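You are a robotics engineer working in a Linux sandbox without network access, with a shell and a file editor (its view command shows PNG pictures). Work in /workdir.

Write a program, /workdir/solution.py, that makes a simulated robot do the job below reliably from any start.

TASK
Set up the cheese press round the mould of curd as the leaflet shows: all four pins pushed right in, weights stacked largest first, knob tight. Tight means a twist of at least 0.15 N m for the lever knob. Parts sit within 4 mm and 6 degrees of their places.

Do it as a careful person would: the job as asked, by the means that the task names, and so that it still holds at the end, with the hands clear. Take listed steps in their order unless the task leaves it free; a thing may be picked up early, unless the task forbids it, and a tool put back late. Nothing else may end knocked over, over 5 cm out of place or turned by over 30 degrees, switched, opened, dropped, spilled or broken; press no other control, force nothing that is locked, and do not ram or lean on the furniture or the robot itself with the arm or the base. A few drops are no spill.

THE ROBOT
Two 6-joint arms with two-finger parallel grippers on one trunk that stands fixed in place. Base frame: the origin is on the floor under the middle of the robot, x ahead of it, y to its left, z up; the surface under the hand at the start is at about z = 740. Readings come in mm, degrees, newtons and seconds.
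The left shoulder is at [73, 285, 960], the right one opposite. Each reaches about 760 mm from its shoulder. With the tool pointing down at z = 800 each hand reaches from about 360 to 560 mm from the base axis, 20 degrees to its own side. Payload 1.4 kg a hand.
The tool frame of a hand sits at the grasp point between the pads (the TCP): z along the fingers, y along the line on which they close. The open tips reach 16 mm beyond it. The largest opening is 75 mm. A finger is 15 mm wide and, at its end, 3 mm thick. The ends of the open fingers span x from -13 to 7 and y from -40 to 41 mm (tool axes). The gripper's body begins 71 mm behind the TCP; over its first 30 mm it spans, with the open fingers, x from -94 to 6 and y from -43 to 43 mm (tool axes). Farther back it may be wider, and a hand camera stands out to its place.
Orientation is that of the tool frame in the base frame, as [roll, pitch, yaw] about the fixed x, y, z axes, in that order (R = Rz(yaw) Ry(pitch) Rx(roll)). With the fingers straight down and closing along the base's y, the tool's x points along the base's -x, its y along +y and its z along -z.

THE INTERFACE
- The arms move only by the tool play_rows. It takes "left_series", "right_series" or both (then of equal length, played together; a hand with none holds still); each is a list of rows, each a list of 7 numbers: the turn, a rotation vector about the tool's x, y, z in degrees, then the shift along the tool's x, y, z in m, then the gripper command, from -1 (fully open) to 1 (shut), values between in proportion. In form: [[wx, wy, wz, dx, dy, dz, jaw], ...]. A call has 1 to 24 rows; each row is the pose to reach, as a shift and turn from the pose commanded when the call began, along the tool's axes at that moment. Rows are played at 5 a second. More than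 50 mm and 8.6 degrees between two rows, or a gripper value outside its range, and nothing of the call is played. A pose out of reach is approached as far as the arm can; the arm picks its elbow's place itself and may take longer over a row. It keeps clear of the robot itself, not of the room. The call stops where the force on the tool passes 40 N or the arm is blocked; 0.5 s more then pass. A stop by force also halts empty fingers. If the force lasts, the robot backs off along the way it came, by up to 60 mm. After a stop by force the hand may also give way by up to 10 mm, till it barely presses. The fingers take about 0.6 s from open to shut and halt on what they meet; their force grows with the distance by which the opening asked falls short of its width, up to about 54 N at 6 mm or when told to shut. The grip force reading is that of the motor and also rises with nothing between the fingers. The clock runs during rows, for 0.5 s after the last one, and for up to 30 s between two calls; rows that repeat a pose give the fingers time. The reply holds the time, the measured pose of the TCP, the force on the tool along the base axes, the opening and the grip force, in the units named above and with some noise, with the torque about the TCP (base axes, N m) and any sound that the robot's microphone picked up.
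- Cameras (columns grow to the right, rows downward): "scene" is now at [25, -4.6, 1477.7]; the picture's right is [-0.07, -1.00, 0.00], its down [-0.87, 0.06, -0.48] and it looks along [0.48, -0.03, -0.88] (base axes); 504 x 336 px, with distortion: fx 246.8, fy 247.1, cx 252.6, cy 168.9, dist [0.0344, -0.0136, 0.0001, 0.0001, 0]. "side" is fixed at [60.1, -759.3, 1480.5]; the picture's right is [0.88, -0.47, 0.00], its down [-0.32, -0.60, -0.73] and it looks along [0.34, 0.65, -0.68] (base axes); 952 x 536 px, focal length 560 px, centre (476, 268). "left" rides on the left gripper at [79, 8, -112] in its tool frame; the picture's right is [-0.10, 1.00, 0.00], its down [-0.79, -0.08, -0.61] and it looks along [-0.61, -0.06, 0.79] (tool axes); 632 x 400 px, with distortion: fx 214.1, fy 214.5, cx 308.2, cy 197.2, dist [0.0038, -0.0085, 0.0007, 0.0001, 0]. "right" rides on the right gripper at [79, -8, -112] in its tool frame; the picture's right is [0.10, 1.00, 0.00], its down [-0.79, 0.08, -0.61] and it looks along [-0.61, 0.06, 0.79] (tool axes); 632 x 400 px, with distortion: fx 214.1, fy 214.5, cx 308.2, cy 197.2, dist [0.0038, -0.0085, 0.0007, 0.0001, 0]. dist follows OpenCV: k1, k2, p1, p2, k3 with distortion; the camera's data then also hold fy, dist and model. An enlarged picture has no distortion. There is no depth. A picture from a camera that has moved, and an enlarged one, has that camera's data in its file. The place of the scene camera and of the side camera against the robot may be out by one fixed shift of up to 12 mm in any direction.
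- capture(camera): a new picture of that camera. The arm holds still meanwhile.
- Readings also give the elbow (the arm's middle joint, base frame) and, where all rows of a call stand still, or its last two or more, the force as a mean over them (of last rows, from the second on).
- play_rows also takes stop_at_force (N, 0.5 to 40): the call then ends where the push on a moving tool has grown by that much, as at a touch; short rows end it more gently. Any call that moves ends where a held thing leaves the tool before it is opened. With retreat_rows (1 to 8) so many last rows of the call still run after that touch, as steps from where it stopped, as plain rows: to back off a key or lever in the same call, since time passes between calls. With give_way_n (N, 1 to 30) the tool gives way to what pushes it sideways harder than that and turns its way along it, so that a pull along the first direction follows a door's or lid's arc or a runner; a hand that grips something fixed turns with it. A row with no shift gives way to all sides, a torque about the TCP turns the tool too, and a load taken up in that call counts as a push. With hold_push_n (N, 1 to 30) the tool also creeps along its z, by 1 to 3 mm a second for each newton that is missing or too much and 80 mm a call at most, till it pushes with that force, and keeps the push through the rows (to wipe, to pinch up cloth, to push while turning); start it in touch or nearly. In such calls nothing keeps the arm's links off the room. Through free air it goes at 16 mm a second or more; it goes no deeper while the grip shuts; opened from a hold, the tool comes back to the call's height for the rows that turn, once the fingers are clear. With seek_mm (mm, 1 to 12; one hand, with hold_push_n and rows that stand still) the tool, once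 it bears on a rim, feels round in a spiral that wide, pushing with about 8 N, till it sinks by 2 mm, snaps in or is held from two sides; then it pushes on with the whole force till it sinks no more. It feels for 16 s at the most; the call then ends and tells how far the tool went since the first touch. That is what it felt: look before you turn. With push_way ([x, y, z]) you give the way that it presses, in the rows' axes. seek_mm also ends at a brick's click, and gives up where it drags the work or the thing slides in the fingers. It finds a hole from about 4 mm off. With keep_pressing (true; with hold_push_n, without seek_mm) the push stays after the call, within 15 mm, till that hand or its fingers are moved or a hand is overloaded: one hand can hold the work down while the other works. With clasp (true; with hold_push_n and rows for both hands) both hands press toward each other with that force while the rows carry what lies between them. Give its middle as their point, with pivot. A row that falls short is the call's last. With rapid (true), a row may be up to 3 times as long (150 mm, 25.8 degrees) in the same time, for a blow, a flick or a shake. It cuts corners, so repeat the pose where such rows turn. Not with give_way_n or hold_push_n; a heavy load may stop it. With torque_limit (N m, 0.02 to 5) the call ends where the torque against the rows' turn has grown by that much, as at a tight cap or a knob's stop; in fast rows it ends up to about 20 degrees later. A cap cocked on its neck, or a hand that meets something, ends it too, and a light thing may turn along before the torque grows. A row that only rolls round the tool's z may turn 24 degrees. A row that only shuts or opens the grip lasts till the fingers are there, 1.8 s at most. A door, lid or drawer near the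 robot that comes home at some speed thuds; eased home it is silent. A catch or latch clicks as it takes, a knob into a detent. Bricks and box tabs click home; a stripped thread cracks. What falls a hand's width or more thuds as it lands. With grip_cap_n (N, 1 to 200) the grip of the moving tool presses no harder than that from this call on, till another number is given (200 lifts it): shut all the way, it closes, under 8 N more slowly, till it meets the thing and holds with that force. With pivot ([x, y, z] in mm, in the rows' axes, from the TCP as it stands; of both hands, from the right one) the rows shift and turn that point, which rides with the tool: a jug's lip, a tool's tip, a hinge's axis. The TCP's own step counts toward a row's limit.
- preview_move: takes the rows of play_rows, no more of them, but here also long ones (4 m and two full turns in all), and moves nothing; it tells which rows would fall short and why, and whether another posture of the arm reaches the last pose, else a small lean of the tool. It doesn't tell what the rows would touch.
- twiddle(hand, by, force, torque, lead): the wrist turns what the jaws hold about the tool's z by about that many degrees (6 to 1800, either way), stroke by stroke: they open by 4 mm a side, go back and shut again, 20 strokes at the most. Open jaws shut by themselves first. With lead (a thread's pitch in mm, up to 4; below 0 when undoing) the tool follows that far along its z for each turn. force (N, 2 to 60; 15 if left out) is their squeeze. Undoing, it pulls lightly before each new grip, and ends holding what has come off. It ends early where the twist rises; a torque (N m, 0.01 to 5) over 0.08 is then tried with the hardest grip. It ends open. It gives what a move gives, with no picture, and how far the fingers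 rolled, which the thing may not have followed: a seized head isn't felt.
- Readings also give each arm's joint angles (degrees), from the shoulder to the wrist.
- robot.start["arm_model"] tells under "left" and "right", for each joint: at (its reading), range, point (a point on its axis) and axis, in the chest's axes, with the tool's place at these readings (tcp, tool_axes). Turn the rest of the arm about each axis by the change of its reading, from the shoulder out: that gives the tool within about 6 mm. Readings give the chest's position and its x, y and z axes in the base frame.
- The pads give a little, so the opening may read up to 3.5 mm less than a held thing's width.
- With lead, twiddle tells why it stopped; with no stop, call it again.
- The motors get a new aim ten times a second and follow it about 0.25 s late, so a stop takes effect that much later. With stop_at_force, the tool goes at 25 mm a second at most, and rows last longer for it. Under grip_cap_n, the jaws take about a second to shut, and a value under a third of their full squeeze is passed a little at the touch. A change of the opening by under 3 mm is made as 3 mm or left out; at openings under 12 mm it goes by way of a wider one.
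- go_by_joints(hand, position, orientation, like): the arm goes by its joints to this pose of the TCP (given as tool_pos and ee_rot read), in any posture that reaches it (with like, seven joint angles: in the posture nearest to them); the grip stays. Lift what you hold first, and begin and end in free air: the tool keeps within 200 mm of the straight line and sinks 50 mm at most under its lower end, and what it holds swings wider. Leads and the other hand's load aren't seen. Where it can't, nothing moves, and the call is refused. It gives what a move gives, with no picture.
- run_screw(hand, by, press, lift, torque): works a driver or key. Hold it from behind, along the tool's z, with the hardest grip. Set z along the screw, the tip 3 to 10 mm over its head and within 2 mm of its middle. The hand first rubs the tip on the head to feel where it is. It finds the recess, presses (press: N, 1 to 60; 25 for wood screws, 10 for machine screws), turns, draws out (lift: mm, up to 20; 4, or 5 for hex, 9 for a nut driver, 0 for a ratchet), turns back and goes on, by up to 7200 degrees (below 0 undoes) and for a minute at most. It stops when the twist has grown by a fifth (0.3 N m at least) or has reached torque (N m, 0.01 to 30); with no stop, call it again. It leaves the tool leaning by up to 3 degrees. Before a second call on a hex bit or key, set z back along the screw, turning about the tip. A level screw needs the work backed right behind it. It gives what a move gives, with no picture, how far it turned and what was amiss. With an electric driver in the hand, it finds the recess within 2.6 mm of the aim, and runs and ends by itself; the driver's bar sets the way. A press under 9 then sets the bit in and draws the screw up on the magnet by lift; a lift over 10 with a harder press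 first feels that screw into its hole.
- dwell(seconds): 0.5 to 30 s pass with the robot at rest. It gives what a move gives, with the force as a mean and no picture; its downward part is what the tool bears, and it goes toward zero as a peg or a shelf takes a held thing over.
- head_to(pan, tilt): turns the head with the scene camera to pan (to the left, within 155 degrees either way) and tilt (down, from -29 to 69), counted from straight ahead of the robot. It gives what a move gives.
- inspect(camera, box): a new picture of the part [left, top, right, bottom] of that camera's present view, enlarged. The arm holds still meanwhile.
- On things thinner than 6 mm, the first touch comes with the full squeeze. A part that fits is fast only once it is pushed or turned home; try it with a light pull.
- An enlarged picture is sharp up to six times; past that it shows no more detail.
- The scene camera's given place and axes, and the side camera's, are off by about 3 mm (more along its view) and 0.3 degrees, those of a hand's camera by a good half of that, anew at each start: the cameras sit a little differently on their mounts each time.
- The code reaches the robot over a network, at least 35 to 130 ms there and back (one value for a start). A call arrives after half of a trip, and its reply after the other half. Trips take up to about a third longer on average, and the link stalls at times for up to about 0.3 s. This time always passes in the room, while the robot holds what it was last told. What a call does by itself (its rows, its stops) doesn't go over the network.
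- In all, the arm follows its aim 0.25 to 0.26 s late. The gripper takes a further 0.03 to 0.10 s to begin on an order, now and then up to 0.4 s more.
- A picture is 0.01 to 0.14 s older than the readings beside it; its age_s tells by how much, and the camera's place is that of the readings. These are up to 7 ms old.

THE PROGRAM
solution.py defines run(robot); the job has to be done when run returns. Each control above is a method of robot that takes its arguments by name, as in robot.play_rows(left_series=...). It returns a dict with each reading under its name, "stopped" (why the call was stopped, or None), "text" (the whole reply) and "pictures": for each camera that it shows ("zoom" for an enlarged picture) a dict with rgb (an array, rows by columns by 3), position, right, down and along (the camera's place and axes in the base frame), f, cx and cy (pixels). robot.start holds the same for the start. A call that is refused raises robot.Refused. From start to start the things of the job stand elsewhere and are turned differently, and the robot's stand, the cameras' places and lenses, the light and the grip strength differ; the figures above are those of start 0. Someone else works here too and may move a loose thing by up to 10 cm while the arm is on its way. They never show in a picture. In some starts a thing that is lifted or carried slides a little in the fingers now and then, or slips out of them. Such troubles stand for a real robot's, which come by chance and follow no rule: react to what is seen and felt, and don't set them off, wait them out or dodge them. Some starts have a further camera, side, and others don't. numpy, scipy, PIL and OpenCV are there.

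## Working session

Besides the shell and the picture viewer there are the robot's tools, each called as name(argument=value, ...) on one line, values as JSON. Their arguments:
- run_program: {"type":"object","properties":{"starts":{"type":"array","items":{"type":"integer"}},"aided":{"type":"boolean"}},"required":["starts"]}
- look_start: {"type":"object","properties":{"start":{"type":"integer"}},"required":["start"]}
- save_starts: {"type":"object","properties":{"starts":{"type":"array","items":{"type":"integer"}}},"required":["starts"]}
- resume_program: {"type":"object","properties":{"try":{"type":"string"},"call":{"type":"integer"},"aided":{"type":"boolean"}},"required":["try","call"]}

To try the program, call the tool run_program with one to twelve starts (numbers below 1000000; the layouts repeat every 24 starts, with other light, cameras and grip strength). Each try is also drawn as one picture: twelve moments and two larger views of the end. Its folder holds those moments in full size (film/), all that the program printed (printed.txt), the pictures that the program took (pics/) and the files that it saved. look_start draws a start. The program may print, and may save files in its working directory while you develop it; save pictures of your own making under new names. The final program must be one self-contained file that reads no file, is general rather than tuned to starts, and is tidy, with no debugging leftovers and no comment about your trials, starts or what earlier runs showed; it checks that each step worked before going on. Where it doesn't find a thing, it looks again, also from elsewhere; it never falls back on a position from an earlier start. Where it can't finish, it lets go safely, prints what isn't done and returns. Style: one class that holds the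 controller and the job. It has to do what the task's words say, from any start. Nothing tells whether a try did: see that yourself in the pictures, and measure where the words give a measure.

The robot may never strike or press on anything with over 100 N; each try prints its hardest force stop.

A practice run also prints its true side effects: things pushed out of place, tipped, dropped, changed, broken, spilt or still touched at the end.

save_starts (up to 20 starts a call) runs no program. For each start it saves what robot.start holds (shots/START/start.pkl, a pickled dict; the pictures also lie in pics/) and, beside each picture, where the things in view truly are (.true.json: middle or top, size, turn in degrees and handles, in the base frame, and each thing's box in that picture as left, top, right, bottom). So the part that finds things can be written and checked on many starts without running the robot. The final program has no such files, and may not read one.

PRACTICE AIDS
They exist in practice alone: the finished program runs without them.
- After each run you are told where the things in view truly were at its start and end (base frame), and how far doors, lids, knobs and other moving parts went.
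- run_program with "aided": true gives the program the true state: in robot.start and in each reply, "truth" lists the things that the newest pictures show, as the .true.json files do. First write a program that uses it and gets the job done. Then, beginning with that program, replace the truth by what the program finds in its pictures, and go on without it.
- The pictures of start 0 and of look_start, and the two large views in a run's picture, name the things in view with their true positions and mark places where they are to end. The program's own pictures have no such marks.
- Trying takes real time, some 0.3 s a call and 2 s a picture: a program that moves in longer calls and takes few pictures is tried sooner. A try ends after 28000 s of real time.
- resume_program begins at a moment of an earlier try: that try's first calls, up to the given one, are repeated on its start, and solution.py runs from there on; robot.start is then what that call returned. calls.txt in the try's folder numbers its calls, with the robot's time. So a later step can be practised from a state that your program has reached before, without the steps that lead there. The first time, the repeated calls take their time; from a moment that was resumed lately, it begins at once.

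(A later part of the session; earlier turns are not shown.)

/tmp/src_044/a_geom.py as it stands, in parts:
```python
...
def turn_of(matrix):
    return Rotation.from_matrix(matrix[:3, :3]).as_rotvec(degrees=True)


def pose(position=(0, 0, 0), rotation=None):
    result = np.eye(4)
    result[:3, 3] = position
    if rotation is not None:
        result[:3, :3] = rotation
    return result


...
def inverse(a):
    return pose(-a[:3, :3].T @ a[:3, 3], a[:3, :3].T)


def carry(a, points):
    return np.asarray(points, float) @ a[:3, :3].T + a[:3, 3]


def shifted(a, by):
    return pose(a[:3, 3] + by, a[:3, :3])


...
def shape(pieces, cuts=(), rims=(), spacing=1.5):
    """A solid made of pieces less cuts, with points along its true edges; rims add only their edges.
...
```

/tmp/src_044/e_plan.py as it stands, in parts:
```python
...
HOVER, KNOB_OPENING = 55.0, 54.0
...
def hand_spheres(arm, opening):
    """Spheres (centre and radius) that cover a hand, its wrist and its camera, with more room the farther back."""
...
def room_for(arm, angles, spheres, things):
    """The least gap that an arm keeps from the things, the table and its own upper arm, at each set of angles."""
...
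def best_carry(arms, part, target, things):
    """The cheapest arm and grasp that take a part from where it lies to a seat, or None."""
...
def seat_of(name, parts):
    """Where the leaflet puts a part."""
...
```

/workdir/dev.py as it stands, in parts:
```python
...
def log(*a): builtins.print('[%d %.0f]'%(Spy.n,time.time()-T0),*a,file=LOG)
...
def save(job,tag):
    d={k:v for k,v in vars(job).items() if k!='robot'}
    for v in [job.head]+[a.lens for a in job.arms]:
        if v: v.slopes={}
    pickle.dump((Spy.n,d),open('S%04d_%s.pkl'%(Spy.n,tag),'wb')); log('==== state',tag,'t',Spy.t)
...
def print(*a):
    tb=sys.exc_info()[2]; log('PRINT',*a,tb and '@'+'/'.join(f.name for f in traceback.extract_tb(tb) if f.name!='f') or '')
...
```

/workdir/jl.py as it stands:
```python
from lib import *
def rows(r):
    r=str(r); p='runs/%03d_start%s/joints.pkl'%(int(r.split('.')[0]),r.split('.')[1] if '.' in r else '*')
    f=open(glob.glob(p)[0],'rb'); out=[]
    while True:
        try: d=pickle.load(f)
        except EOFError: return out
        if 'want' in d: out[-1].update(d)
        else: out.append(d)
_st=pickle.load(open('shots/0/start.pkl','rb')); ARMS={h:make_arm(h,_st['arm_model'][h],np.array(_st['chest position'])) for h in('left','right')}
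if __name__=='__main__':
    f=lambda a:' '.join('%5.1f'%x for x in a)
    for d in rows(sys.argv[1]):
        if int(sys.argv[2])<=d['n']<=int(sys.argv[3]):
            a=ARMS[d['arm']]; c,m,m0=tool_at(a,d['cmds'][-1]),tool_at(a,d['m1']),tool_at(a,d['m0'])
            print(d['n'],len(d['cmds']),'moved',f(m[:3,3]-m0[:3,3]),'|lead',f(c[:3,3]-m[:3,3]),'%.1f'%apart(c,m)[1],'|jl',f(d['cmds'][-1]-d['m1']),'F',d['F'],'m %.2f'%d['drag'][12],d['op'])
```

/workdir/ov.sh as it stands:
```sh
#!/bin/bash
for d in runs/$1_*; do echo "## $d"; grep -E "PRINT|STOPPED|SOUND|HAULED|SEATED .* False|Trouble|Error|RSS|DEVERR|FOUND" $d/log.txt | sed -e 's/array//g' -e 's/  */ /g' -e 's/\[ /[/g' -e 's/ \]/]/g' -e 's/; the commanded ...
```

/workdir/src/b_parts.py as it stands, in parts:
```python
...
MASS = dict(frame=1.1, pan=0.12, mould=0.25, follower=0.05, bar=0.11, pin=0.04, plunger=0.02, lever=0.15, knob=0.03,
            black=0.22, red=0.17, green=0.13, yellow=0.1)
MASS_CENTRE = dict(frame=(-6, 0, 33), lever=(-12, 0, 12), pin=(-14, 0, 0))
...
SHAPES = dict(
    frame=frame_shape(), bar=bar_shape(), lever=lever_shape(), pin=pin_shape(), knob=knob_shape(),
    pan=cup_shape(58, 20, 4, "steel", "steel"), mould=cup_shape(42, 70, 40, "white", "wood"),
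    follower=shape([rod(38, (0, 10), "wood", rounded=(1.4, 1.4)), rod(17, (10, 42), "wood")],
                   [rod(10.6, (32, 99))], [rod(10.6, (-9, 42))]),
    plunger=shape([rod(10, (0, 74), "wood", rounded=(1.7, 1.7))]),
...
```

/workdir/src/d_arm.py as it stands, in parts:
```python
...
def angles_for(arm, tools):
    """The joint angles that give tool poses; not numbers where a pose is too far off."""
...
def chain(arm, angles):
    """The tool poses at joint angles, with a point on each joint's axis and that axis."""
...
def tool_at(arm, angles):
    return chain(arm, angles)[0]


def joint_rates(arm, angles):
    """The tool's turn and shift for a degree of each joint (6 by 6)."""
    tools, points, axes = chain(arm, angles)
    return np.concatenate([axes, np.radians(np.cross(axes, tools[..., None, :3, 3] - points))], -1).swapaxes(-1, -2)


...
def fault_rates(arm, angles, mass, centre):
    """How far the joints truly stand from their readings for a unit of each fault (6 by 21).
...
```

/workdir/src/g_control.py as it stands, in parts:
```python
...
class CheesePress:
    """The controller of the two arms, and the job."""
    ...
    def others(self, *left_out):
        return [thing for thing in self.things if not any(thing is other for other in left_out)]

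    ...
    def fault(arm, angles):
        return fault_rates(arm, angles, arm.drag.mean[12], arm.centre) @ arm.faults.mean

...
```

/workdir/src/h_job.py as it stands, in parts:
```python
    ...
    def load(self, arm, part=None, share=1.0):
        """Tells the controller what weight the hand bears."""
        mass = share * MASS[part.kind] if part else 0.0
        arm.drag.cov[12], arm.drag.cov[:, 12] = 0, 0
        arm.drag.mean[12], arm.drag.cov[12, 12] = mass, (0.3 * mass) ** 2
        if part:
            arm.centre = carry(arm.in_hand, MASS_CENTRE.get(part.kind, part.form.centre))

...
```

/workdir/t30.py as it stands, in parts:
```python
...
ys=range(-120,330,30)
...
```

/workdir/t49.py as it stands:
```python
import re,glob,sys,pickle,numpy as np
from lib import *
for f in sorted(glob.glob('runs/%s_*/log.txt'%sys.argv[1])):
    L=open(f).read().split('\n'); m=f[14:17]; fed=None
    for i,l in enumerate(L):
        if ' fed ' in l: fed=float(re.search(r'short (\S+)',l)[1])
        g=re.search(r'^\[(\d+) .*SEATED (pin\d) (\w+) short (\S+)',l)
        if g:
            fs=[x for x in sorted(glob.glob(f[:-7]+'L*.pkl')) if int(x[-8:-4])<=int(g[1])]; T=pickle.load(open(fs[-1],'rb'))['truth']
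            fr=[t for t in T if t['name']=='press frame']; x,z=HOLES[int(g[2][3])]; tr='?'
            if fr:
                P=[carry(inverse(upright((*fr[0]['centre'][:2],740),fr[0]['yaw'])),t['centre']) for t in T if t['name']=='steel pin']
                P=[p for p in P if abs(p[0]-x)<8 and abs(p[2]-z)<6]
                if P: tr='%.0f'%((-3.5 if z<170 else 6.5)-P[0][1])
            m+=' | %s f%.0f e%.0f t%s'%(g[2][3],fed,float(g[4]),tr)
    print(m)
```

```bash
cd /workdir; W=200 ./ov.sh 046; python t49.py 046
```

```text
## runs/046_start132
[14 86] STOPPED stopped in row 12 (right hand): the arm was blocked
[14 86] PRINT Mishap: the right arm was stopped in row 12 (right hand): the arm was blocked
[101 438] STOPPED stopped in row 6 (left hand): the held thing left the tool
[101 438] PRINT Mishap: the bar slipped out of the fingers. @persist/mount/take/back_off/slide/drive/note/note
[112 477] FOUND bar [334.3 -116.2 740.] [0. 0. 1.] TRUE [([335.0, -116.0, 749.0], 0)]
[361 1272] PRINT Mishap: the pin is not seen in the hand. @persist/mount/take/check_hold
[363 1279] PRINT RELOOK ['1129/0.40', '1099/0.40', '1076/0.45', '1073/0.45']
[497 1740] STOPPED stopped in row 6 (right hand): the held thing left the tool
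[497 1740] PRINT Mishap: the yellow slipped out of the fingers. @persist/mount/take/back_off/slide/drive/note/note
[507 1760] FOUND yellow [511.7 -333.8 740.] [0. 0. 1.] TRUE [([514.0, -332.0, 746.0], 0)]
[685 2664] PRINT The cheese press is set up. 
[685 2664] RSS 281 cpu 119 t 1426.1
## runs/046_start133
[32 221] STOPPED stopped in row 12 (left hand): the arm was blocked
[32 221] PRINT Mishap: the left arm was stopped in row 12 (left hand): the arm was blocked
[611 2392] PRINT The cheese press is set up. 
[611 2392] RSS 335 cpu 112 t 1278.8
## runs/046_start134
[50 313] STOPPED stopped in row 5 (left hand): the arm was blocked
[54 324] HAULED [446.8 -4.5] -111.6702540622877 wanted [445. 0.] -109.99999999999999
[666 2673] PRINT The cheese press is set up. 
[666 2673] RSS 336 cpu 128 t 1426.9
## runs/046_start135
[73 608] HAULED [489.9 -92.2] -167.10174322841183 wanted [490. -90.] -166.76763554522196
[83 643] STOPPED stopped in row 11 (left hand): the arm was blocked
[83 643] PRINT Mishap: the left arm was stopped in row 11 (left hand): the arm was blocked
[674 2806] PRINT The cheese press is set up. 
[674 2806] RSS 339 cpu 216 t 1523.8
## runs/046_start136
[13 106] FOUND black [543.9 -341.6 740.] [0. 0. 1.] TRUE [([545.0, -347.0, 746.0], 0)]
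[44 233] HAULED [508.5 -119.8] -120.03900134996519 wanted [505. -120.] -119.99999999999999
[96 430] PRINT Mishap: the follower is not where it was. @persist/mount/take/grip/doubt
[106 454] FOUND follower [493.6 319.3 740.] [0. 0. 1.] TRUE [([496.0, 314.0, 761.0], 0)]
[596 2323] PRINT The cheese press is set up. 
[596 2323] RSS 336 cpu 111 t 1214.0
## runs/046_start137
[33 274] STOPPED stopped in row 5 (left hand): the arm was blocked
[37 284] HAULED [492.6 269.6] -120.79879471759754 wanted [490. 270.] -119.99999999999999
[45 310] PRINT Mishap: the pan did not come between the pads. @persist/mount/take/grip
[611 2391] PRINT The cheese press is set up. 
[611 2391] RSS 307 cpu 121 t 1271.8
## runs/046_start138
[52 336] HAULED [504.2 -132.9] -119.37291313311502 wanted [505. -135.] -119.99999999999997
[88 477] STOPPED stopped in row 6 (right hand): the held thing left the tool
[88 477] PRINT Mishap: the mould slipped out of the fingers. @persist/mount/insert/travel/drive/note/note
[99 504] FOUND mould [328.1 169.7 740.] [0. 0. 1.] TRUE [([334.0, 170.0, 775.0], 0)]
[605 2366] STOPPED stopped in row 11 (right hand): the held thing left the tool
[609 2390] STOPPED stopped in row 17 (right hand): the held thing left the tool
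[613 2415] STOPPED stopped in row 19 (right hand): the held thing left the tool
[617 2437] STOPPED stopped in row 13 (right hand): the held thing left the tool
[638 2487] PRINT The cheese press is set up. 
[638 2487] RSS 277 cpu 133 t 1359.1
## runs/046_start139
[36 241] HAULED [490.3 -86.] -119.52042561025803 wanted [490. -90.] -119.99999999999997
[584 2334] STOPPED stopped in row 20 (right hand): the held thing left the tool
[609 2412] PRINT The cheese press is set up. 
[609 2412] RSS 315 cpu 109 t 1295.8
## runs/046_start140
[37 292] HAULED [474.4 315.4] -120.55065353816619 wanted [475. 315.] -119.99999999999999
[38 298] STOPPED stopped in row 18 (left hand): the arm was blocked
[38 298] PRINT Mishap: the left arm was stopped in row 18 (left hand): the arm was blocked
[40 304] STOPPED stopped in row 2 (left hand): the force on the tool passed its limit at 40 N (the readings are from after the stop)
[40 304] PRINT Mishap: the left arm was stopped in row 2 (left hand): the force on the tool passed its limit at 40 N (the readings are from after the stop)
[44 317] PRINT RELOOK ['512/0.11', '549/0.13', '545/0.13', '465/0.14']
[46 322] PRINT Mishap: the pan is not where it was. @persist/mount/take/grip/doubt
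[47 325] STOPPED stopped in row 10 (left hand): the arm was blocked (hand on something outside)
[48 329] STOPPED stopped in row 4 (left hand): the arm was blocked (forearm on something outside)
[48 329] PRINT Mishap: the left arm was stopped in row 4 (left hand): the arm was blocked (forearm on something outside)
[49 331] STOPPED stopped in row 7 (left hand): the arm was blocked (hand on something outside)
[50 334] STOPPED stopped in row 6 (left hand): the arm was blocked (forearm on something outside)
[50 334] PRINT Mishap: the left arm was stopped in row 6 (left hand): the arm was blocked (forearm on something outside)
[52 340] STOPPED stopped in row 11 (left hand): the force on the tool passed its limit at 44 N (the readings are from after the stop)
[52 340] PRINT Mishap: the left arm was stopped in row 11 (left hand): the force on the tool passed its limit at 44 N (the readings are from after the stop)
[53 344] STOPPED stopped in row 6 (left hand): the arm was blocked (hand on something outside)
[54 347] STOPPED stopped in row 5 (left hand): the arm was blocked (forearm on something outside)
[54 347] PRINT Mishap: the left arm was stopped in row 5 (left hand): the arm was blocked (forearm on something outside)
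[55 349] STOPPED stopped in row 3 (left hand): the force on the tool passed its limit at 40 N (the readings are from after the stop)
[56 351] STOPPED stopped in row 7 (left hand): the arm was blocked (hand on something outside)
[56 351] PRINT Mishap: the left arm was stopped in row 7 (left hand): the arm was blocked (hand on something outside)
[57 354] STOPPED stopped in row 6 (left hand): the arm was blocked (hand on something outside)
[57 354] PRINT Mishap: the left arm was stopped in row 6 (left hand): the arm was blocked (hand on something outside)
[58 357] STOPPED stopped in row 7 (left hand): the arm was blocked (hand on something outside)
[59 361] STOPPED stopped in row 7 (left hand): the arm was blocked (hand on something outside)
[59 361] PRINT Mishap: the left arm was stopped in row 7 (left hand): the arm was blocked (hand on something outside)
[62 373] STOPPED None ['left hand out of reach, approached as far as the arm can: row 5 (row 5: joint 4, 5 at its end (1 is at the shoulder); short by 26.0 mm and 9.0 degrees)', "left joints allow a t
[63 374] PRINT Mishap: the left arm fell short. @persist/stand_clear/park/travel/drive/play/play
[64 375] STOPPED None ['left hand out of reach, approached as far as the arm can: row 2 (row 2: joint 4, 5 at its end (1 is at the shoulder); short by 4.0 mm and 1.0 degrees)', "left joints allow a tu
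[65 376] PRINT Mishap: the left arm fell short. @persist/free_hands/set_jaws/rest/drive/play/play
[66 377] STOPPED None ['left hand out of reach, approached as far as the arm can: row 1 (row 1: joint 4, 5 at its end (1 is at the shoulder); short by 33.0 mm and 6.0 degrees)', "left joints allow a t
[67 378] PRINT Mishap: the left arm fell short. @persist/free_hands/set_jaws/rest/drive/play/play
[68 379] STOPPED None ['left hand out of reach, approached as far as the arm can: row 1 (row 1: joint 4, 5 at its end (1 is at the shoulder); short by 19.0 mm and 7.0 degrees)', "left joints allow a t
[69 380] PRINT Mishap: the left arm fell short. @persist/free_hands/set_jaws/rest/drive/play/play
[70 383] STOPPED None ['left hand out of reach, approached as far as the arm can: row 1 (row 1: joint 4 at its end (1 is at the shoulder); short by 24.0 mm and 6.0 degrees)', "left joints allow a turn
[71 384] PRINT Mishap: the left arm fell short. @persist/free_hands/set_jaws/rest/drive/play/play
[73 392] STOPPED None ['left hand out of reach, approached as far as the arm can: row 1 (row 1: joint 5 at its end (1 is at the shoulder); short by 43.0 mm and 5.0 degrees)', "left joints allow a turn
[74 393] PRINT Mishap: the left arm fell short. @persist/free_hands/withdraw/back_off/slide/drive/play/play
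[74 393] PRINT Not done: fitting the pan, fitting the mould, fitting the follower, fitting the bar, fitting the pin0, fitting the pin1, fitting the plunger, fitting the lever, fitting the pin2, fittin
[74 393] RSS 271 cpu 47 t 170.5
## runs/046_start141
[32 229] STOPPED stopped in row 9 (right hand): the arm was blocked
[32 229] PRINT Mishap: the right arm was stopped in row 9 (right hand): the arm was blocked
[66 361] STOPPED stopped in row 5 (left hand): the held thing left the tool
[66 361] PRINT Mishap: the mould slipped out of the fingers. @persist/mount/take/back_off/slide/drive/note/note
[76 392] FOUND mould [325.7 182.4 740.] [0. 0. 1.] TRUE [([331.0, 184.0, 775.0], 0)]
[416 1446] STOPPED stopped in row 7 (right hand): the held thing left the tool
[416 1446] PRINT Mishap: the red slipped out of the fingers. @persist/mount/take/back_off/slide/drive/note/note
[426 1466] FOUND red [537.9 -421.2 740.] [0. 0. 1.] TRUE [([547.0, -418.0, 746.0], 0)]
[639 2451] PRINT The cheese press is set up. 
[639 2451] RSS 318 cpu 119 t 1344.3
## runs/046_start142
[32 248] STOPPED stopped in row 12 (left hand): the arm was blocked
[32 248] PRINT Mishap: the left arm was stopped in row 12 (left hand): the arm was blocked
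[48 319] STOPPED stopped in row 5 (left hand): the arm was blocked
[52 330] HAULED [492.3 284.7] -120.41487423354337 wanted [490. 285.] -119.99999999999997
[59 357] STOPPED stopped in row 8 (left hand): the held thing left the tool
[59 357] PRINT Mishap: the pan slipped out of the fingers. @persist/mount/take/back_off/slide/drive/note/note
[69 381] FOUND pan [664.2 508.4 740.] [0. 0. 1.] TRUE [([671.0, 506.0, 750.0], 0)]
[141 627] PRINT Mishap: the bar is not where it was. @persist/mount/take/grip/doubt
[151 655] FOUND bar [612. 597.6 740.] [0. 0. 1.] TRUE [([619.0, 596.0, 749.0], 0)]
[653 2535] PRINT The cheese press is set up. 
[653 2535] RSS 277 cpu 142 t 1357.0
## runs/046_start143
[39 309] HAULED [445.4 294.8] 161.24643541198256 wanted [445. 300.] 161.49388670856862
[53 371] HAULED [445.8 281.] -121.48315986583872 wanted [445. 300.] -119.99999999999997
[620 2376] PRINT The cheese press is set up. 
[620 2376] RSS 320 cpu 142 t 1303.3
132 | 0 f0 e1 t0 | 1 f2 e0 t-1 | 2 f1 e-1 t2 | 3 f1 e1 t0
133 | 0 f2 e2 t-1 | 1 f5 e1 t0 | 2 f2 e-1 t-0 | 3 f1 e-0 t1
134 | 0 f2 e0 t-1 | 1 f2 e0 t0 | 2 f5 e1 t0 | 3 f1 e0 t1
135 | 0 f0 e2 t-0 | 1 f1 e2 t1 | 2 f-1 e2 t0 | 3 f1 e0 t1
136 | 0 f1 e2 t-1 | 1 f3 e1 t0 | 2 f1 e-1 t-0 | 3 f1 e2 t1
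137 | 0 f4 e0 t-1 | 1 f5 e1 t0 | 2 f3 e2 t1 | 3 f3 e1 t1
138 | 0 f-2 e3 t-1 | 1 f1 e1 t0 | 2 f2 e-1 t-0 | 3 f1 e1 t1
139 | 0 f2 e1 t-0 | 1 f3 e1 t-0 | 2 f2 e-1 t0 | 3 f1 e-0 t1
140
141 | 0 f1 e0 t-1 | 1 f-0 e-0 t-0 | 2 f2 e1 t-0 | 3 f1 e1 t0
142 | 0 f2 e-2 t1 | 1 f1 e1 t-0 | 2 f3 e1 t2 | 3 f0 e0 t0
143 | 0 f0 e2 t0 | 1 f2 e2 t-1 | 2 f3 e-1 t3 | 3 f2 e1 t0
```

```bash
cd /workdir && sed -n 1,60p runs/046_start140/log.txt | sed -e 's/array//g' -e 's/  */ /g' | cut -c1-260 | sed -n '2,40p'; python jl.py 46.140 28 42; ls runs/046_start140 runs/046_start140/film
```

```text
[1 4] travel left [ 60. 560. 980.] miss [-0.7 0.8 -6.5] m 0.00
[2 8] travel right [ 60. -560. 980.] miss [-1.5 -0.9 -1.2] m 0.00
[7 86] WORLD frame(510,179,-90) lever(291,283,-91) bar(367,255,-80) pan(704,476,0) mould(394,491,0) follower(567,621,-0) black(461,-37,0) red(622,-58,0) green(538,-44,-0) yellow(445,-128,0) plunger(645,345,0) knob(421,-211,-10) pin(354,-22,3) pin(357,-63,3) pi
[7 86] ==== state frame t 10.1
[9 165] travel left [367. 258. 816.] miss [ 3.5 -1.4 7.6] m 0.00
[10 168] look l hand [-2.3 -3.5 3. ] [-0.9 -5.4 1.1] focus [0.4 0.9 0. ] [ 0. 0. -0.] fram:464/0.75 bar:285/0.84
[12 174] look l hand [-0.6 1. -0.8] [ 0.1 -0. 0. ] focus [0.2 0.3 0. ] [ 0. 0. -0.1] fram:367/0.71 bar:330/0.84
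[14 180] gripped bar left opening 49.4 width 50 cost 3.8 tilt 20 q [ -4. 30. 107. 44. -19. 76.]
[16 185] look l hand [ 2.2 -0.1 2.4] [-0. -0.5 0.1] held [-0.6 -0.1 -0.1] [ 0.2 0.2 -0.1] fram:449/0.73 bar:364/0.78
[18 198] travel left [387. 628. 791.] miss [-1.6 -0.7 -4.4] m 0.11
[19 201] look l hand [-3.7 3.1 -4.1] [-0.9 -0.7 0.1] held [-1.4 -0.3 0.9] [ 0.3 -0.2 -0. ] fram:0/0.00 bar:366/0.82
[25 247] travel left [458. 125. 905.] miss [0.1 1.6 0.3] m 0.00
[26 251] look l hand [0.3 0.1 0.6] [ 0.6 -0.2 0.1] focus [ 0.5 -1.1 0. ] [0. 0. 0.7] fram:829/0.72
[28 258] look l hand [0.7 0.6 1.1] [ 0. -0.2 0. ] focus [ 0.1 -0.3 0. ] [ 0. 0. -0.1] fram:869/0.67
[30 265] gripped frame left opening 23.8 width 24 cost 2.5 tilt 49 q [-26. 27. 95. 17. 20. -16.]
[37 292] look l hand [0.6 0.8 2.5] [-0.1 -0.1 0.1] focus [-3.2 0.1 0. ] [ 0. 0. -0.] fram:814/0.74
[37 292] HAULED [474.4 315.4] -120.55065353816619 wanted [475. 315.] -119.99999999999999
[37 292] WORLD frame(474,315,-121) lever(292,283,-91) bar(390,630,30) pan(705,477,0) mould(394,491,0) follower(567,621,-0) black(462,-36,0) red(622,-58,-0) green(538,-44,-0) yellow(445,-127,0) plunger(644,344,0) knob(421,-211,-10) pin(354,-22,3) pin(357,-64,3)
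[37 292] ==== state pan t 107.5
[38 298] STOPPED stopped in row 18 (left hand): the arm was blocked; the commanded pose is now the measured one ["left joints allow a turn about the tool's z of: [110.0, -120.0]", 'stops so far: 1', 'stopped in row 18 (left hand): the arm was blocked; the comm
[38 298] PRINT Mishap: the left arm was stopped in row 18 (left hand): the arm was blocked; the commanded pose is now the measured one. @persist/mount/take/grip/travel/drive
[40 304] STOPPED stopped in row 2 (left hand): the force on the tool passed its limit at 40 N (the readings are from after the stop); the commanded pose is now the measured one ["left joints allow a turn about the tool's z of: [110.0, -120.0]", 'stops so far: 
[40 304] PRINT Mishap: the left arm was stopped in row 2 (left hand): the force on the tool passed its limit at 40 N (the readings are from after the stop); the commanded pose is now the measured one. @persist/free_hands/withdraw/back_off/slide/drive
[43 312] travel left [682. 529. 821.] miss [266.9 100.7 79.5] m 0.00
[44 317] PRINT RELOOK ['512/0.11', '549/0.13', '545/0.13', '465/0.14']
[44 317] look l hand [3.9 3.4 7.2] [ 0.5 -0.9 -0. ] focus [0.2 0.1 0. ] [ 0. 0. -0.] fram:246/0.06 pan:15/0.00
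[46 322] look l hand [0. 0. 0.] [0. 0. 0.] focus [0. 0. 0.] [0. 0. 0.] fram:0/0.00 pan:29/0.00
[46 322] PRINT Mishap: the pan is not where it was. @persist/mount/take/grip/doubt
[47 325] STOPPED stopped in row 10 (left hand): the arm was blocked (hand on something outside); the commanded pose is now the measured one ["left joints allow a turn about the tool's z of: [110.0, -120.0]", 'stops so far: 3, the hardest at 40 N', 'stopped in 
[48 329] STOPPED stopped in row 4 (left hand): the arm was blocked (forearm on something outside); the commanded pose is now the measured one ["left joints allow a turn about the tool's z of: [110.0, -120.0]", 'the left forearm leant on something, up to 15 N',
[48 329] PRINT Mishap: the left arm was stopped in row 4 (left hand): the arm was blocked (forearm on something outside); the commanded pose is now the measured one. @persist/free_hands/withdraw/back_off/slide/drive
[49 331] STOPPED stopped in row 7 (left hand): the arm was blocked (hand on something outside); the commanded pose is now the measured one ["left joints allow a turn about the tool's z of: [110.0, -120.0]", 'stops so far: 5, the hardest at 40 N', 'stopped in r
[50 334] STOPPED stopped in row 6 (left hand): the arm was blocked (forearm on something outside); the commanded pose is now the measured one ["left joints allow a turn about the tool's z of: [110.0, -120.0]", 'the left forearm leant on something, up to 27 N',
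[50 334] PRINT Mishap: the left arm was stopped in row 6 (left hand): the arm was blocked (forearm on something outside); the commanded pose is now the measured one. @persist/free_hands/withdraw/back_off/slide/drive
[52 340] STOPPED stopped in row 11 (left hand): the force on the tool passed its limit at 44 N (the readings are from after the stop); the commanded pose is now the measured one ["left joints allow a turn about the tool's z of: [110.0, -120.0]", 'hardest press
[52 340] PRINT Mishap: the left arm was stopped in row 11 (left hand): the force on the tool passed its limit at 44 N (the readings are from after the stop); the commanded pose is now the measured one. @persist/free_hands/withdraw/back_off/slide/drive
[53 344] STOPPED stopped in row 6 (left hand): the arm was blocked (hand on something outside); the commanded pose is now the measured one ["left joints allow a turn about the tool's z of: [110.0, -130.0]", 'hardest press of base, trunk or arm so far: 36 N', '
[54 347] STOPPED stopped in row 5 (left hand): the arm was blocked (forearm on something outside); the commanded pose is now the measured one ["left joints allow a turn about the tool's z of: [110.0, -130.0]", 'the left forearm leant on something, up to 33 N',
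[54 347] PRINT Mishap: the left arm was stopped in row 5 (left hand): the arm was blocked (forearm on something outside); the commanded pose is now the measured one. @persist/free_hands/withdraw/back_off/slide/drive
29 9 moved  19.4  -1.2 -16.0 |lead   8.7  -1.6   0.4 1.2 |jl   0.5   1.0  -1.0  -1.3  -0.9   0.7 F [-6.1, 2.2, 0.9] m 0.00 70.4
30 6 moved  -0.1   0.3   0.2 |lead   2.1  -0.3   3.1 0.6 |jl   0.1  -0.2  -0.1  -0.3  -0.1   0.1 F [-1.9, 0.9, -0.3] m 0.00 23.8
31 10 moved -28.7  61.7  12.6 |lead  53.5  -4.2  88.8 19.5 |jl   0.2  -5.0  -2.2 -12.0   1.5   4.0 F [7.9, -2.4, -11.9] m 1.10 23.8
32 9 moved -22.6  78.5  11.0 |lead  57.4   4.1  94.0 21.9 |jl   0.3  -5.2  -4.4 -10.1  -1.7   4.4 F [1.4, -1.3, -14.9] m 1.20 23.8
33 5 moved  -8.2  -0.5 -20.2 |lead  59.5   6.3  62.8 19.5 |jl  -0.0  -2.0  -2.3 -13.3  -0.0   3.7 F [-1.3, 0.6, -6.5] m 1.18 23.8
34 3 moved  -4.8  -1.2  -3.6 |lead   5.8  -0.5   7.5 2.0 |jl   0.0  -0.5  -0.5  -0.4  -0.5   0.8 F [1.7, 2.4, -3.0] m 0.00 23.8
35 6 moved  -0.1  -0.2   0.0 |lead   1.1  -1.5   3.9 1.1 |jl  -0.1  -0.5  -0.1   0.2  -0.4   0.6 F [1.6, 0.5, -1.5] m 0.00 70.1
36 8 moved -36.1  18.7  41.6 |lead  -7.0  -0.2   0.5 1.0 |jl   0.6  -1.0   0.7   1.2  -1.2   0.6 F [5.3, 0.2, -1.1] m 0.00 70.1
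38 17 moved 239.6 219.4 -170.5 |lead  37.3  21.2  71.0 11.6 |jl   0.5  -4.5  -1.8  -5.2   0.6  -0.6 F [-0.2, 0.6, -2.8] m 0.00 30.1
39 6 moved -174.3 -34.3  51.6 |lead -30.2 -47.9 -40.5 13.5 |jl  -2.7   3.1   0.2   8.8  -4.5  -1.4 F [-11.2, 4.7, 9.3] m 0.00 29.1
40 8 moved  -4.0  -2.8   8.9 |lead  10.9   6.2  59.7 0.6 |jl   0.1  -8.1  -5.9  13.6   0.4  -0.2 F [-4.2, -2.1, 0.4] m 0.00 30.1
41 6 moved   3.6   2.2   3.2 |lead  -2.4  -1.2  -2.5 0.7 |jl   0.2   0.1   0.3   0.1  -0.6   0.2 F [-4.5, -2.1, 1.6] m 0.00 30.1
42 8 moved   3.7   2.4  52.8 |lead   1.9   0.5  15.0 1.4 |jl   0.1  -2.2  -0.2   1.0  -0.4   0.2 F [-1.0, -0.8, -4.2] m 0.00 30.1
runs/046_start140:
L0010.jpg
L0010.pkl
L0012.jpg
L0012.pkl
L0016.jpg
L0016.pkl
L0019.jpg
L0019.pkl
L0026.jpg
L0026.pkl
L0028.jpg
L0028.pkl
L0037.jpg
L0037.pkl
L0044.jpg
L0044.pkl
L0046.jpg
L0046.pkl
S0007_frame.pkl
S0037_pan.pkl
calls.txt
film
film.png
joints.pkl
log.txt
pics
printed.txt
solution.py

runs/046_start140/film:
00_0s.png
01_10s.png
02_49s.png
03_56s.png
04_69s.png
05_87s.png
06_100s.png
07_113s.png
08_129s.png
09_138s.png
10_154s.png
11_171s.png
```

```bash
cd /workdir && cat > t53.py <<'E'
from jl import *
exec(open('src/g_control.py').read()+open('src/h_job.py').read())
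n,d=pickle.load(open('runs/046_start140/S0037_pan.pkl','rb'))
job=CheesePress.__new__(CheesePress); vars(job).update(d)
for r in rows('46.140'):
    if r['n']==38:
        a=job.arms[0]; sp=hand_spheres(a,70)
        for q in r['cmds']:
            q=q+job.fault(a,q); t=tool_at(a,q)
            print(q.round(),t[:3,3].round(),[(x.kind,int(room_for(a,q[None],sp,[x])[0])) for x in job.things if room_for(a,q[None],sp,[x])[0]<29.9], chain(a,q)[1][2:5].round().tolist())
        q=r['m1']+job.fault(a,r['m1']); print('end',q.round(),tool_at(a,q)[:3,3].round())
print([(t.kind,t.form.low,t.form.high) for t in job.fixtures if t.kind=='stranger'],[t.pose[:3,3] for t in job.fixtures])
E
OMP_NUM_THREADS=1 python t53.py | cut -c1-200; grep -n "STOPPED" runs/046_start140/log.txt | head -2 | cut -c1-900; python -c "
from mont import mont
from PIL import Image
ims=[Image.open('runs/046_start140/film/'+f) for f in ('06_100s.png','07_113s.png','08_129s.png','11_171s.png')]
w,h=ims[0].size; print(w,h)
o=Image.new('RGB',(2*w,2*h))
for i,m in enumerate(ims): o.paste(m,(i%2*w,i//2*h))
o.save('/tmp/v.png')"
```

```text
[ 11.  -9. 122.  22. -29.  28.] [411. 303. 932.] [('frame', 20)] [[38.0, 296.0, 1220.0], [266.0, 339.0, 1121.0], [318.0, 348.0, 1069.0]]
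[ 13. -10. 119.  24. -27.  27.] [420. 321. 951.] [('frame', 16)] [[37.0, 295.0, 1220.0], [269.0, 347.0, 1138.0], [322.0, 359.0, 1087.0]]
[ 15. -10. 113.  28. -25.  24.] [428. 345. 978.] [('frame', 23)] [[35.0, 293.0, 1220.0], [271.0, 358.0, 1161.0], [325.0, 373.0, 1113.0]]
[ 18.  -6. 108.  30. -23.  22.] [441. 368. 983.] [] [[53.0, 298.0, 1222.0], [288.0, 372.0, 1170.0], [340.0, 389.0, 1120.0]]
[ 18.  -1. 101.  31. -20.  18.] [465. 388. 996.] [] [[73.0, 304.0, 1224.0], [309.0, 383.0, 1181.0], [362.0, 400.0, 1133.0]]
[ 19.   5.  93.  32. -17.  15.] [ 495.  407. 1001.] [] [[101.0, 314.0, 1223.0], [338.0, 394.0, 1186.0], [391.0, 412.0, 1138.0]]
[ 19.  12.  85.  32. -13.  11.] [ 526.  427. 1003.] [('frame', 29)] [[130.0, 324.0, 1218.0], [367.0, 405.0, 1186.0], [422.0, 423.0, 1139.0]]
[ 19.  19.  77.  32. -10.   8.] [ 557.  447. 1001.] [] [[159.0, 334.0, 1210.0], [396.0, 416.0, 1183.0], [452.0, 435.0, 1137.0]]
[19. 26. 70. 32. -7.  5.] [585. 466. 992.] [] [[188.0, 345.0, 1197.0], [425.0, 428.0, 1172.0], [480.0, 447.0, 1127.0]]
[20. 33. 63. 31. -6.  4.] [609. 481. 970.] [] [[215.0, 356.0, 1181.0], [450.0, 440.0, 1152.0], [506.0, 460.0, 1107.0]]
[20. 40. 58. 30. -6.  4.] [628. 494. 942.] [] [[238.0, 366.0, 1162.0], [473.0, 452.0, 1126.0], [527.0, 472.0, 1080.0]]
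[21. 47. 53. 29. -5.  4.] [643. 506. 911.] [('frame', 28)] [[259.0, 375.0, 1141.0], [491.0, 462.0, 1097.0], [545.0, 483.0, 1050.0]]
[21. 53. 50. 28. -5.  4.] [654. 516. 878.] [('frame', 28)] [[275.0, 383.0, 1120.0], [504.0, 471.0, 1066.0], [557.0, 492.0, 1018.0]]
[21. 56. 52. 23. -5.  4.] [651. 521. 842.] [('frame', 29)] [[281.0, 387.0, 1109.0], [505.0, 475.0, 1033.0], [557.0, 496.0, 984.0]]
[22. 42. 86.  4. -4.  4.] [572. 494. 809.] [('frame', -4), ('mould', -11)] [[243.0, 373.0, 1155.0], [428.0, 447.0, 1000.0], [480.0, 468.0, 952.0]]
[ 22.   2. 170. -41.  -4.   4.] [261. 371. 782.] [('frame', 9), ('lever', 8), ('bar', 9), ('pan', 9), ('mould', 9), ('follower', 9), ('black', 9), ('red', 9), ('green', 9), ('yellow', 9), ('plunger', 
[ 22.   2. 170. -41.  -4.   4.] [261. 371. 782.] [('frame', 9), ('lever', 8), ('bar', 9), ('pan', 9), ('mould', 9), ('follower', 9), ('black', 9), ('red', 9), ('green', 9), ('yellow', 9), ('plunger', 
end [ 21.  33. 118.  -8.  -5.   4.] [433. 435. 742.]
[] [array([0., 0., 0.]), array([717.33, 140.55, 740.  ]), array([358.19, -84.36, 740.  ])]
21:[38 298] STOPPED stopped in row 18 (left hand): the arm was blocked; the commanded pose is now the measured one ["left joints allow a turn about the tool's z of: [110.0, -120.0]", 'stops so far: 1', 'stopped in row 18 (left hand): the arm was blocked; the commanded pose is now the measured one']
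23:[40 304] STOPPED stopped in row 2 (left hand): the force on the tool passed its limit at 40 N (the readings are from after the stop); the commanded pose is now the measured one ["left joints allow a turn about the tool's z of: [110.0, -120.0]", 'stops so far: 2, the hardest at 40 N', 'stopped in row 2 (left hand): the force on the tool passed its limit at 40 N (the readings are from after the stop); the commanded pose is now the measured one']
640 400
```

View /tmp/v.png

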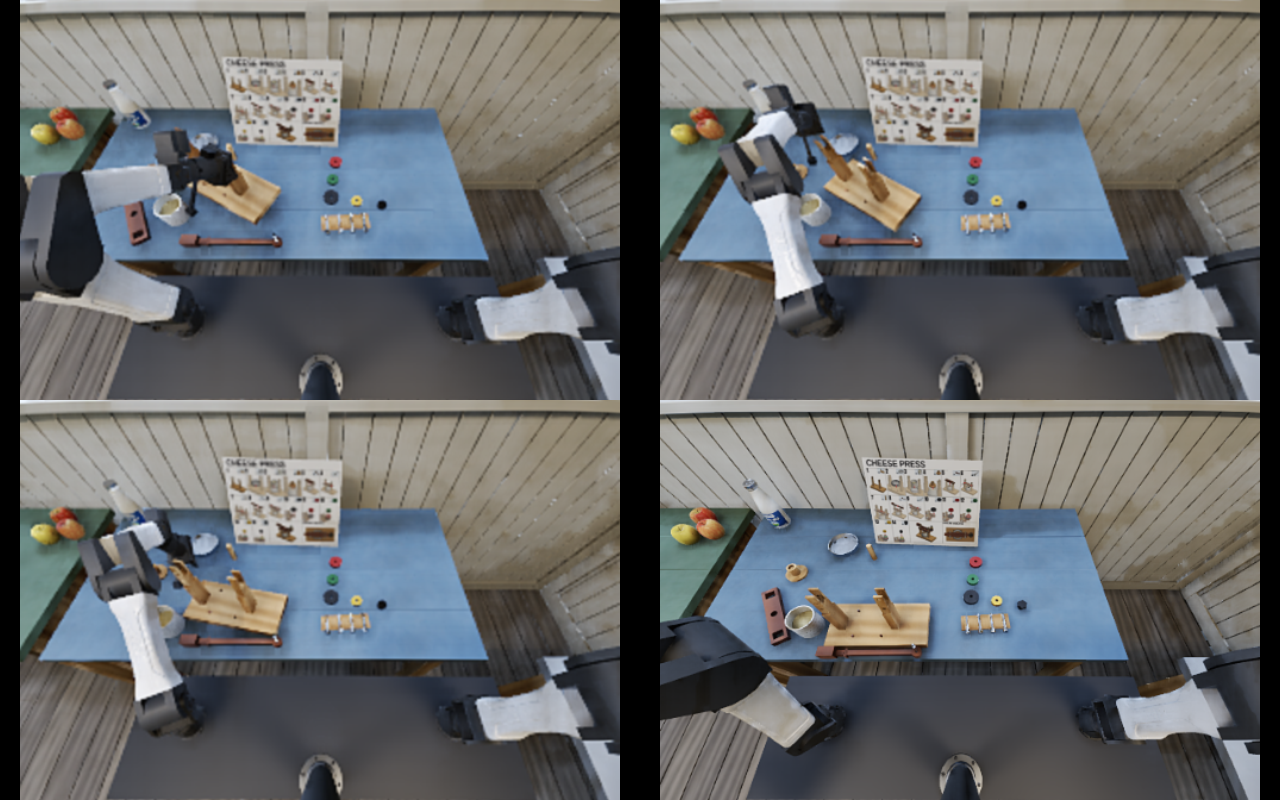

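```bash
cd /workdir && cat >> t53.py <<'E'
a=job.arms[0]; print(a.faults.mean.round(2))
p=best_carry(job.arms,job.parts['pan'],seat_of('pan',job.parts),job.others(job.parts['pan']))
t=shifted(job.parts['pan'].pose@p.grasp,-HOVER*p.way); q=angles_for(a,t); print(p.cost,q,angles_for(a,job.parts['pan'].pose@p.grasp))
l=q.copy()
for i in range(5):
    l=q-job.fault(a,l); print(l)
for r in rows('46.140'):
    if r['n']==38: print(r['cmds'][-7:])
import glob
for f in sorted(glob.glob('runs/046_*/S*_tighten.pkl')):
    n,d=pickle.load(open(f,'rb'))
    for a in d['arms']: print(a.faults.mean[6:].round(1))
E
OMP_NUM_THREADS=1 python t53.py | cut -c1-200 | tail -39
```

```text
[ 22.   2. 170. -41.  -4.   4.] [261. 371. 782.] [('frame', 9), ('lever', 8), ('bar', 9), ('pan', 9), ('mould', 9), ('follower', 9), ('black', 9), ('red', 9), ('green', 9), ('yellow', 9), ('plunger', 
end [ 21.  33. 118.  -8.  -5.   4.] [433. 435. 742.]
[] [array([0., 0., 0.]), array([717.33, 140.55, 740.  ]), array([358.19, -84.36, 740.  ])]
[  0.04  -0.13  -0.16   0.18   0.02  -0.08   0.28  -0.49  -0.63  -4.87  -0.52  -0.98   0.11   0.1    0.52 -26.24  -0.81  -0.61  -0.01  -0.69   0.64]
3.7586805899367772 [21.1  66.51 36.29 27.35 -4.61  3.88] [21.1  72.12 38.   20.04 -4.61  3.88]
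[19.98 75.06 19.65 40.56 -3.5   4.42]
[20.04 82.11  5.08 48.07 -3.59  4.42]
[ 20.05 126.53 -85.86  94.57  -3.6    4.42]
[19.82 63.07 45.13 27.54 -3.44  4.26]
[20.01 73.52 22.79 39.06 -3.57  4.39]
[[19.09 47.77 45.12 40.89 -4.72  4.59]
 [19.54 55.62 37.15 41.72 -4.36  4.49]
 [19.98 63.81 28.41 43.   -4.01  4.38]
 [20.41 72.73 18.04 45.16 -3.65  4.28]
 [20.72 80.55  7.94 48.   -3.39  4.19]
 [20.83 83.57  3.71 49.38 -3.3   4.17]
 [20.83 83.57  3.71 49.38 -3.3   4.17]]
[ -0.6  -0.6   0.6  -4.5   3.7  -5.5   0.1  -0.3   0.6 -17.6  -2.1   1.4  -0.8   0.6  -0.8]
[-0.2  0.1 -0.1  1.   0.3 -0.6  0.   0.1  0.6  2.5 -0.3 -1.2 -0.1  0.6 -0. ]
[-0.   0.1  0.2  2.1 -1.3  2.   0.1 -0.2  0.6 10.2  6.3 -0.8 -0.9  1.4  1.4]
[-0.7 -0.1  0.4 -0.5  0.9  0.2  0.  -0.1  1.1 -6.   6.1  2.2 -2.  -1.7  0.2]
[-0.1  0.1  1.   1.8  0.8  2.9  0.  -0.   0.8  7.7  0.4  0.8 -1.7  0.4  0.2]
[-0.4  0.1  0.1 -0.2  2.  -0.4  0.  -0.1  0.6 -4.1 -0.6  0.9 -2.8  0.4  0.4]
[-0.7 -0.1 -0.1 -0.   2.4  2.2  0.1 -0.2  1.3 -1.1 -1.2 -0.3 -0.2  1.   1.7]
[ 0.3  0.7 -0.4  3.  -1.4  1.   0.   0.   0.4 14.   1.   0.8  1.1  0.5 -0.2]
[ 0.6 -0.3  0.8 -0.6 -2.2 -2.6  0.1 -0.1  0.6 -3.3  8.   0.8 -1.5  1.1 -0.5]
[ 0.5  0.2  0.2  2.2 -1.4 -0.9  0.  -0.1  0.9  5.9  5.7  0.8 -2.9 -0.5  0.8]
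[ 0.2 -0.2  0.2 -0.5  0.5 -2.7  0.1 -0.3  1.3 -7.1  3.   0.1 -0.3 -0.8 -2. ]
[-0.3 -0.1 -0.2 -1.8  1.2  0.9  0.1 -0.2  0.3 -8.1 -2.9 -0.6  1.6  0.1 -0.4]
[ 0.3  0.7  0.1  1.2 -1.6  3.7  0.  -0.   0.4  0.2 -0.1  1.  -1.9  2.6 -1. ]
[ 0.1 -0.   0.1  1.  -1.   1.   0.1 -0.1  0.8 -2.6 -1.9  0.4 -0.4  1.5  1. ]
[ -0.8  -0.2   0.5  -3.4   1.5  -1.2   0.1  -0.2   0.5 -11.8   3.    2.8   0.6  -1.3  -4. ]
[ -1.5   0.    0.2  -2.8   4.2   1.7   0.1   0.    0.6 -12.9  -7.7   1.9   1.1   0.5  -0.3]
[-0.5 -0.   0.2  0.9  1.1  2.1  0.1 -0.1  0.9 -2.6 -2.2  0.6 -1.   0.8  0.9]
[ -1.1   0.   -0.1  -0.    1.7  -0.1   0.    0.    0.8 -10.5  -1.1   1.    0.1   0.1   1.4]
[ 0.   0.1  0.1  2.4  0.2  2.4  0.1 -0.1  0.5  2.5  0.2 -1.6 -0.4  1.2 -0.4]
[ 0.5 -0.2  0.5 -0.1 -2.4  2.2  0.   0.1  1.3 -8.   4.4  2.5 -2.5 -1.   0.6]
[ 0.1  0.1 -0.3  1.   0.2 -2.2  0.1 -0.2  1.1 -3.8 -3.2  0.7  1.1 -0.7  0.8]
[-0.4  0.1  0.3 -0.4  0.7 -0.5  0.   0.1  1.  -6.9 -3.6  1.7 -1.8 -2.4  0.8]
```

```bash
cd /workdir && cat > t54.py <<'E'
from jl import *
out=[]
for d in sorted(glob.glob('runs/04[136]_*')):
    lg=open(d+'/log.txt').read()
    import re
    side={int(m[0]):m[1] for m in re.findall(r'\[(\d+) \d+\] look (\w)',lg)}
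    R={'l':[],'r':[]}
    for f in sorted(glob.glob(d+'/L*.pkl')):
        n=int(f[-8:-4]); L=pickle.load(open(f,'rb'))
        if n in side: R[side[n]].append((n,L['link'],L['hand'],L['held'],L['before'][0],L['before'][1]))
    for k,v in R.items():
        if len(v)>10 and '_start140' not in d and '_start128' not in d: out.append((d,k,v))
pickle.dump(out,open('/tmp/looks.pkl','wb')); print(len(out))
E
OMP_NUM_THREADS=1 python t54.py; cat > t55.py <<'E'
from jl import *
D=pickle.load(open('/tmp/looks.pkl','rb'))
def feats(a,q,held,ih):
    kind=held and ('pin' if held.startswith('pin') else held)
    m=MASS[kind] if held else 0; c=carry(ih,MASS_CENTRE.get(kind,SHAPES[kind].centre)) if held else np.zeros(3)
    J=joint_rates(a,q); F=J@fault_rates(a,q,m,c); T,P,Ax=chain(a,q); z=np.zeros((3,3))
    out=np.cos(np.radians(q[0]))*X+np.sin(np.radians(q[0]))*Y; Rb=np.c_[out,np.cross(Z,out),Z]
    return dict(joint=F[:,6:12],load=F[:,12:15],bshift=F[:,15:18],tshift=F[:,18:21],trot=np.vstack([T[:3,:3],z]),brot=np.vstack([np.eye(3),z]),
      jrot=np.vstack([Ax[[0,3,4]].T,z]),ashift=np.vstack([z,Rb[:,:2]]))
S=[]
for d,k,v in D:
    a=ARMS['left' if k=='l' else 'right']; rows_=[];ys=[];qs=[]
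    last=None
    for n,q,h,held,b,ih in v:
        if last is not None and np.linalg.norm(q-last)<15: rows_.pop(); ys.pop()
        last=q; t=tool_at(a,q); rows_.append(feats(a,q,held,ih)); ys.append(np.r_[turn_of(h@inverse(t)),(h-t)[:3,3]])
    S.append((rows_,np.array(ys)))
def em(groups,it=150,full=False):
    A=[np.array([np.hstack([r[g] for g in groups]) for r in rs]) for rs,_ in S]; n=A[0].shape[2]
    mu=np.zeros(n); C=np.diag(np.concatenate([np.full(S[0][0][0][g].shape[1],25. if 'shift' in g else 1.) for g in groups])); R=np.array([.3,.3,.3,4,4,4.])
    for _ in range(it):
        ms=[];Cs=[];res=[];ll=0
        for a,(_,y) in zip(A,S):
            H=np.einsum('nia,i,nib->ab',a,1/R,a)+np.linalg.inv(C); P=np.linalg.inv(H); e=y-a@mu; g=np.einsum('nia,i,ni->a',a,1/R,e); m=P@g
            ll+=-.5*((e*e/R).sum()-g@m+np.linalg.slogdet(H)[1]+np.linalg.slogdet(C)[1]+len(y)*np.log(R).sum())
            ms.append(mu+m);Cs.append(P);res.append((y-a@(mu+m))**2+np.einsum('nia,ab,nib->ni',a,P,a))
        ms=np.array(ms); mu=ms.mean(0); C=np.cov(ms.T,bias=True)+np.mean(Cs,0); C=C if full else np.diag(np.diag(C)); R=np.vstack(res).mean(0)
    print(groups,'ll %.0f'%ll,'noise',np.sqrt(R).round(2)); i=0
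    for g in groups:
        k=S[0][0][0][g].shape[1]; print('    ',g,mu[i:i+k].round(2),np.sqrt(np.diag(C))[i:i+k].round(2)); i+=k
    return ms,C
print(len(S),sum(len(y) for _,y in S))
if __name__=='__main__':
    em(['joint','load','bshift','tshift'])
    for g in ('trot','brot','jrot','ashift'): em(['joint','load','bshift','tshift',g])
    em(['joint','load','bshift','tshift','trot','brot','jrot','ashift'])
    ms,C=em(['joint','load','bshift','tshift'],full=True); s=np.sqrt(np.diag(C)); print((C/s/s[:,None]).round(1))
E
OMP_NUM_THREADS=1 python t55.py
```

```text
44Traceback (most recent call last):
  File "/workdir/t55.py", line 16, in <module>
    last=q; t=tool_at(a,q); rows_.append(feats(a,q,held,ih)); ys.append(np.r_[turn_of(h@inverse(t)),(h-t)[:3,3]])
                                         ~~~~~^^^^^^^^^^^^^
  File "/workdir/t55.py", line 9, in feats
    jrot=np.vstack([Ax[[0,3,4]].T,z]),ashift=np.vstack([z,Rb[:,:2]]))
                                             ~~~~~~~~~^^^^^^^^^^^^^^
    return _nx.concatenate(arrs, 0, dtype=dtype, casting=casting)
           ~~~~~~~~~~~~~~~^^^^^^^^^^^^^^^^^^^^^^^^^^^^^^^^^^^^^^^
ValueError: all the input array dimensions except for the concatenation axis must match exactly, but along dimension 1, the array at index 0 has size 3 and the array at index 1 has size 2
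```

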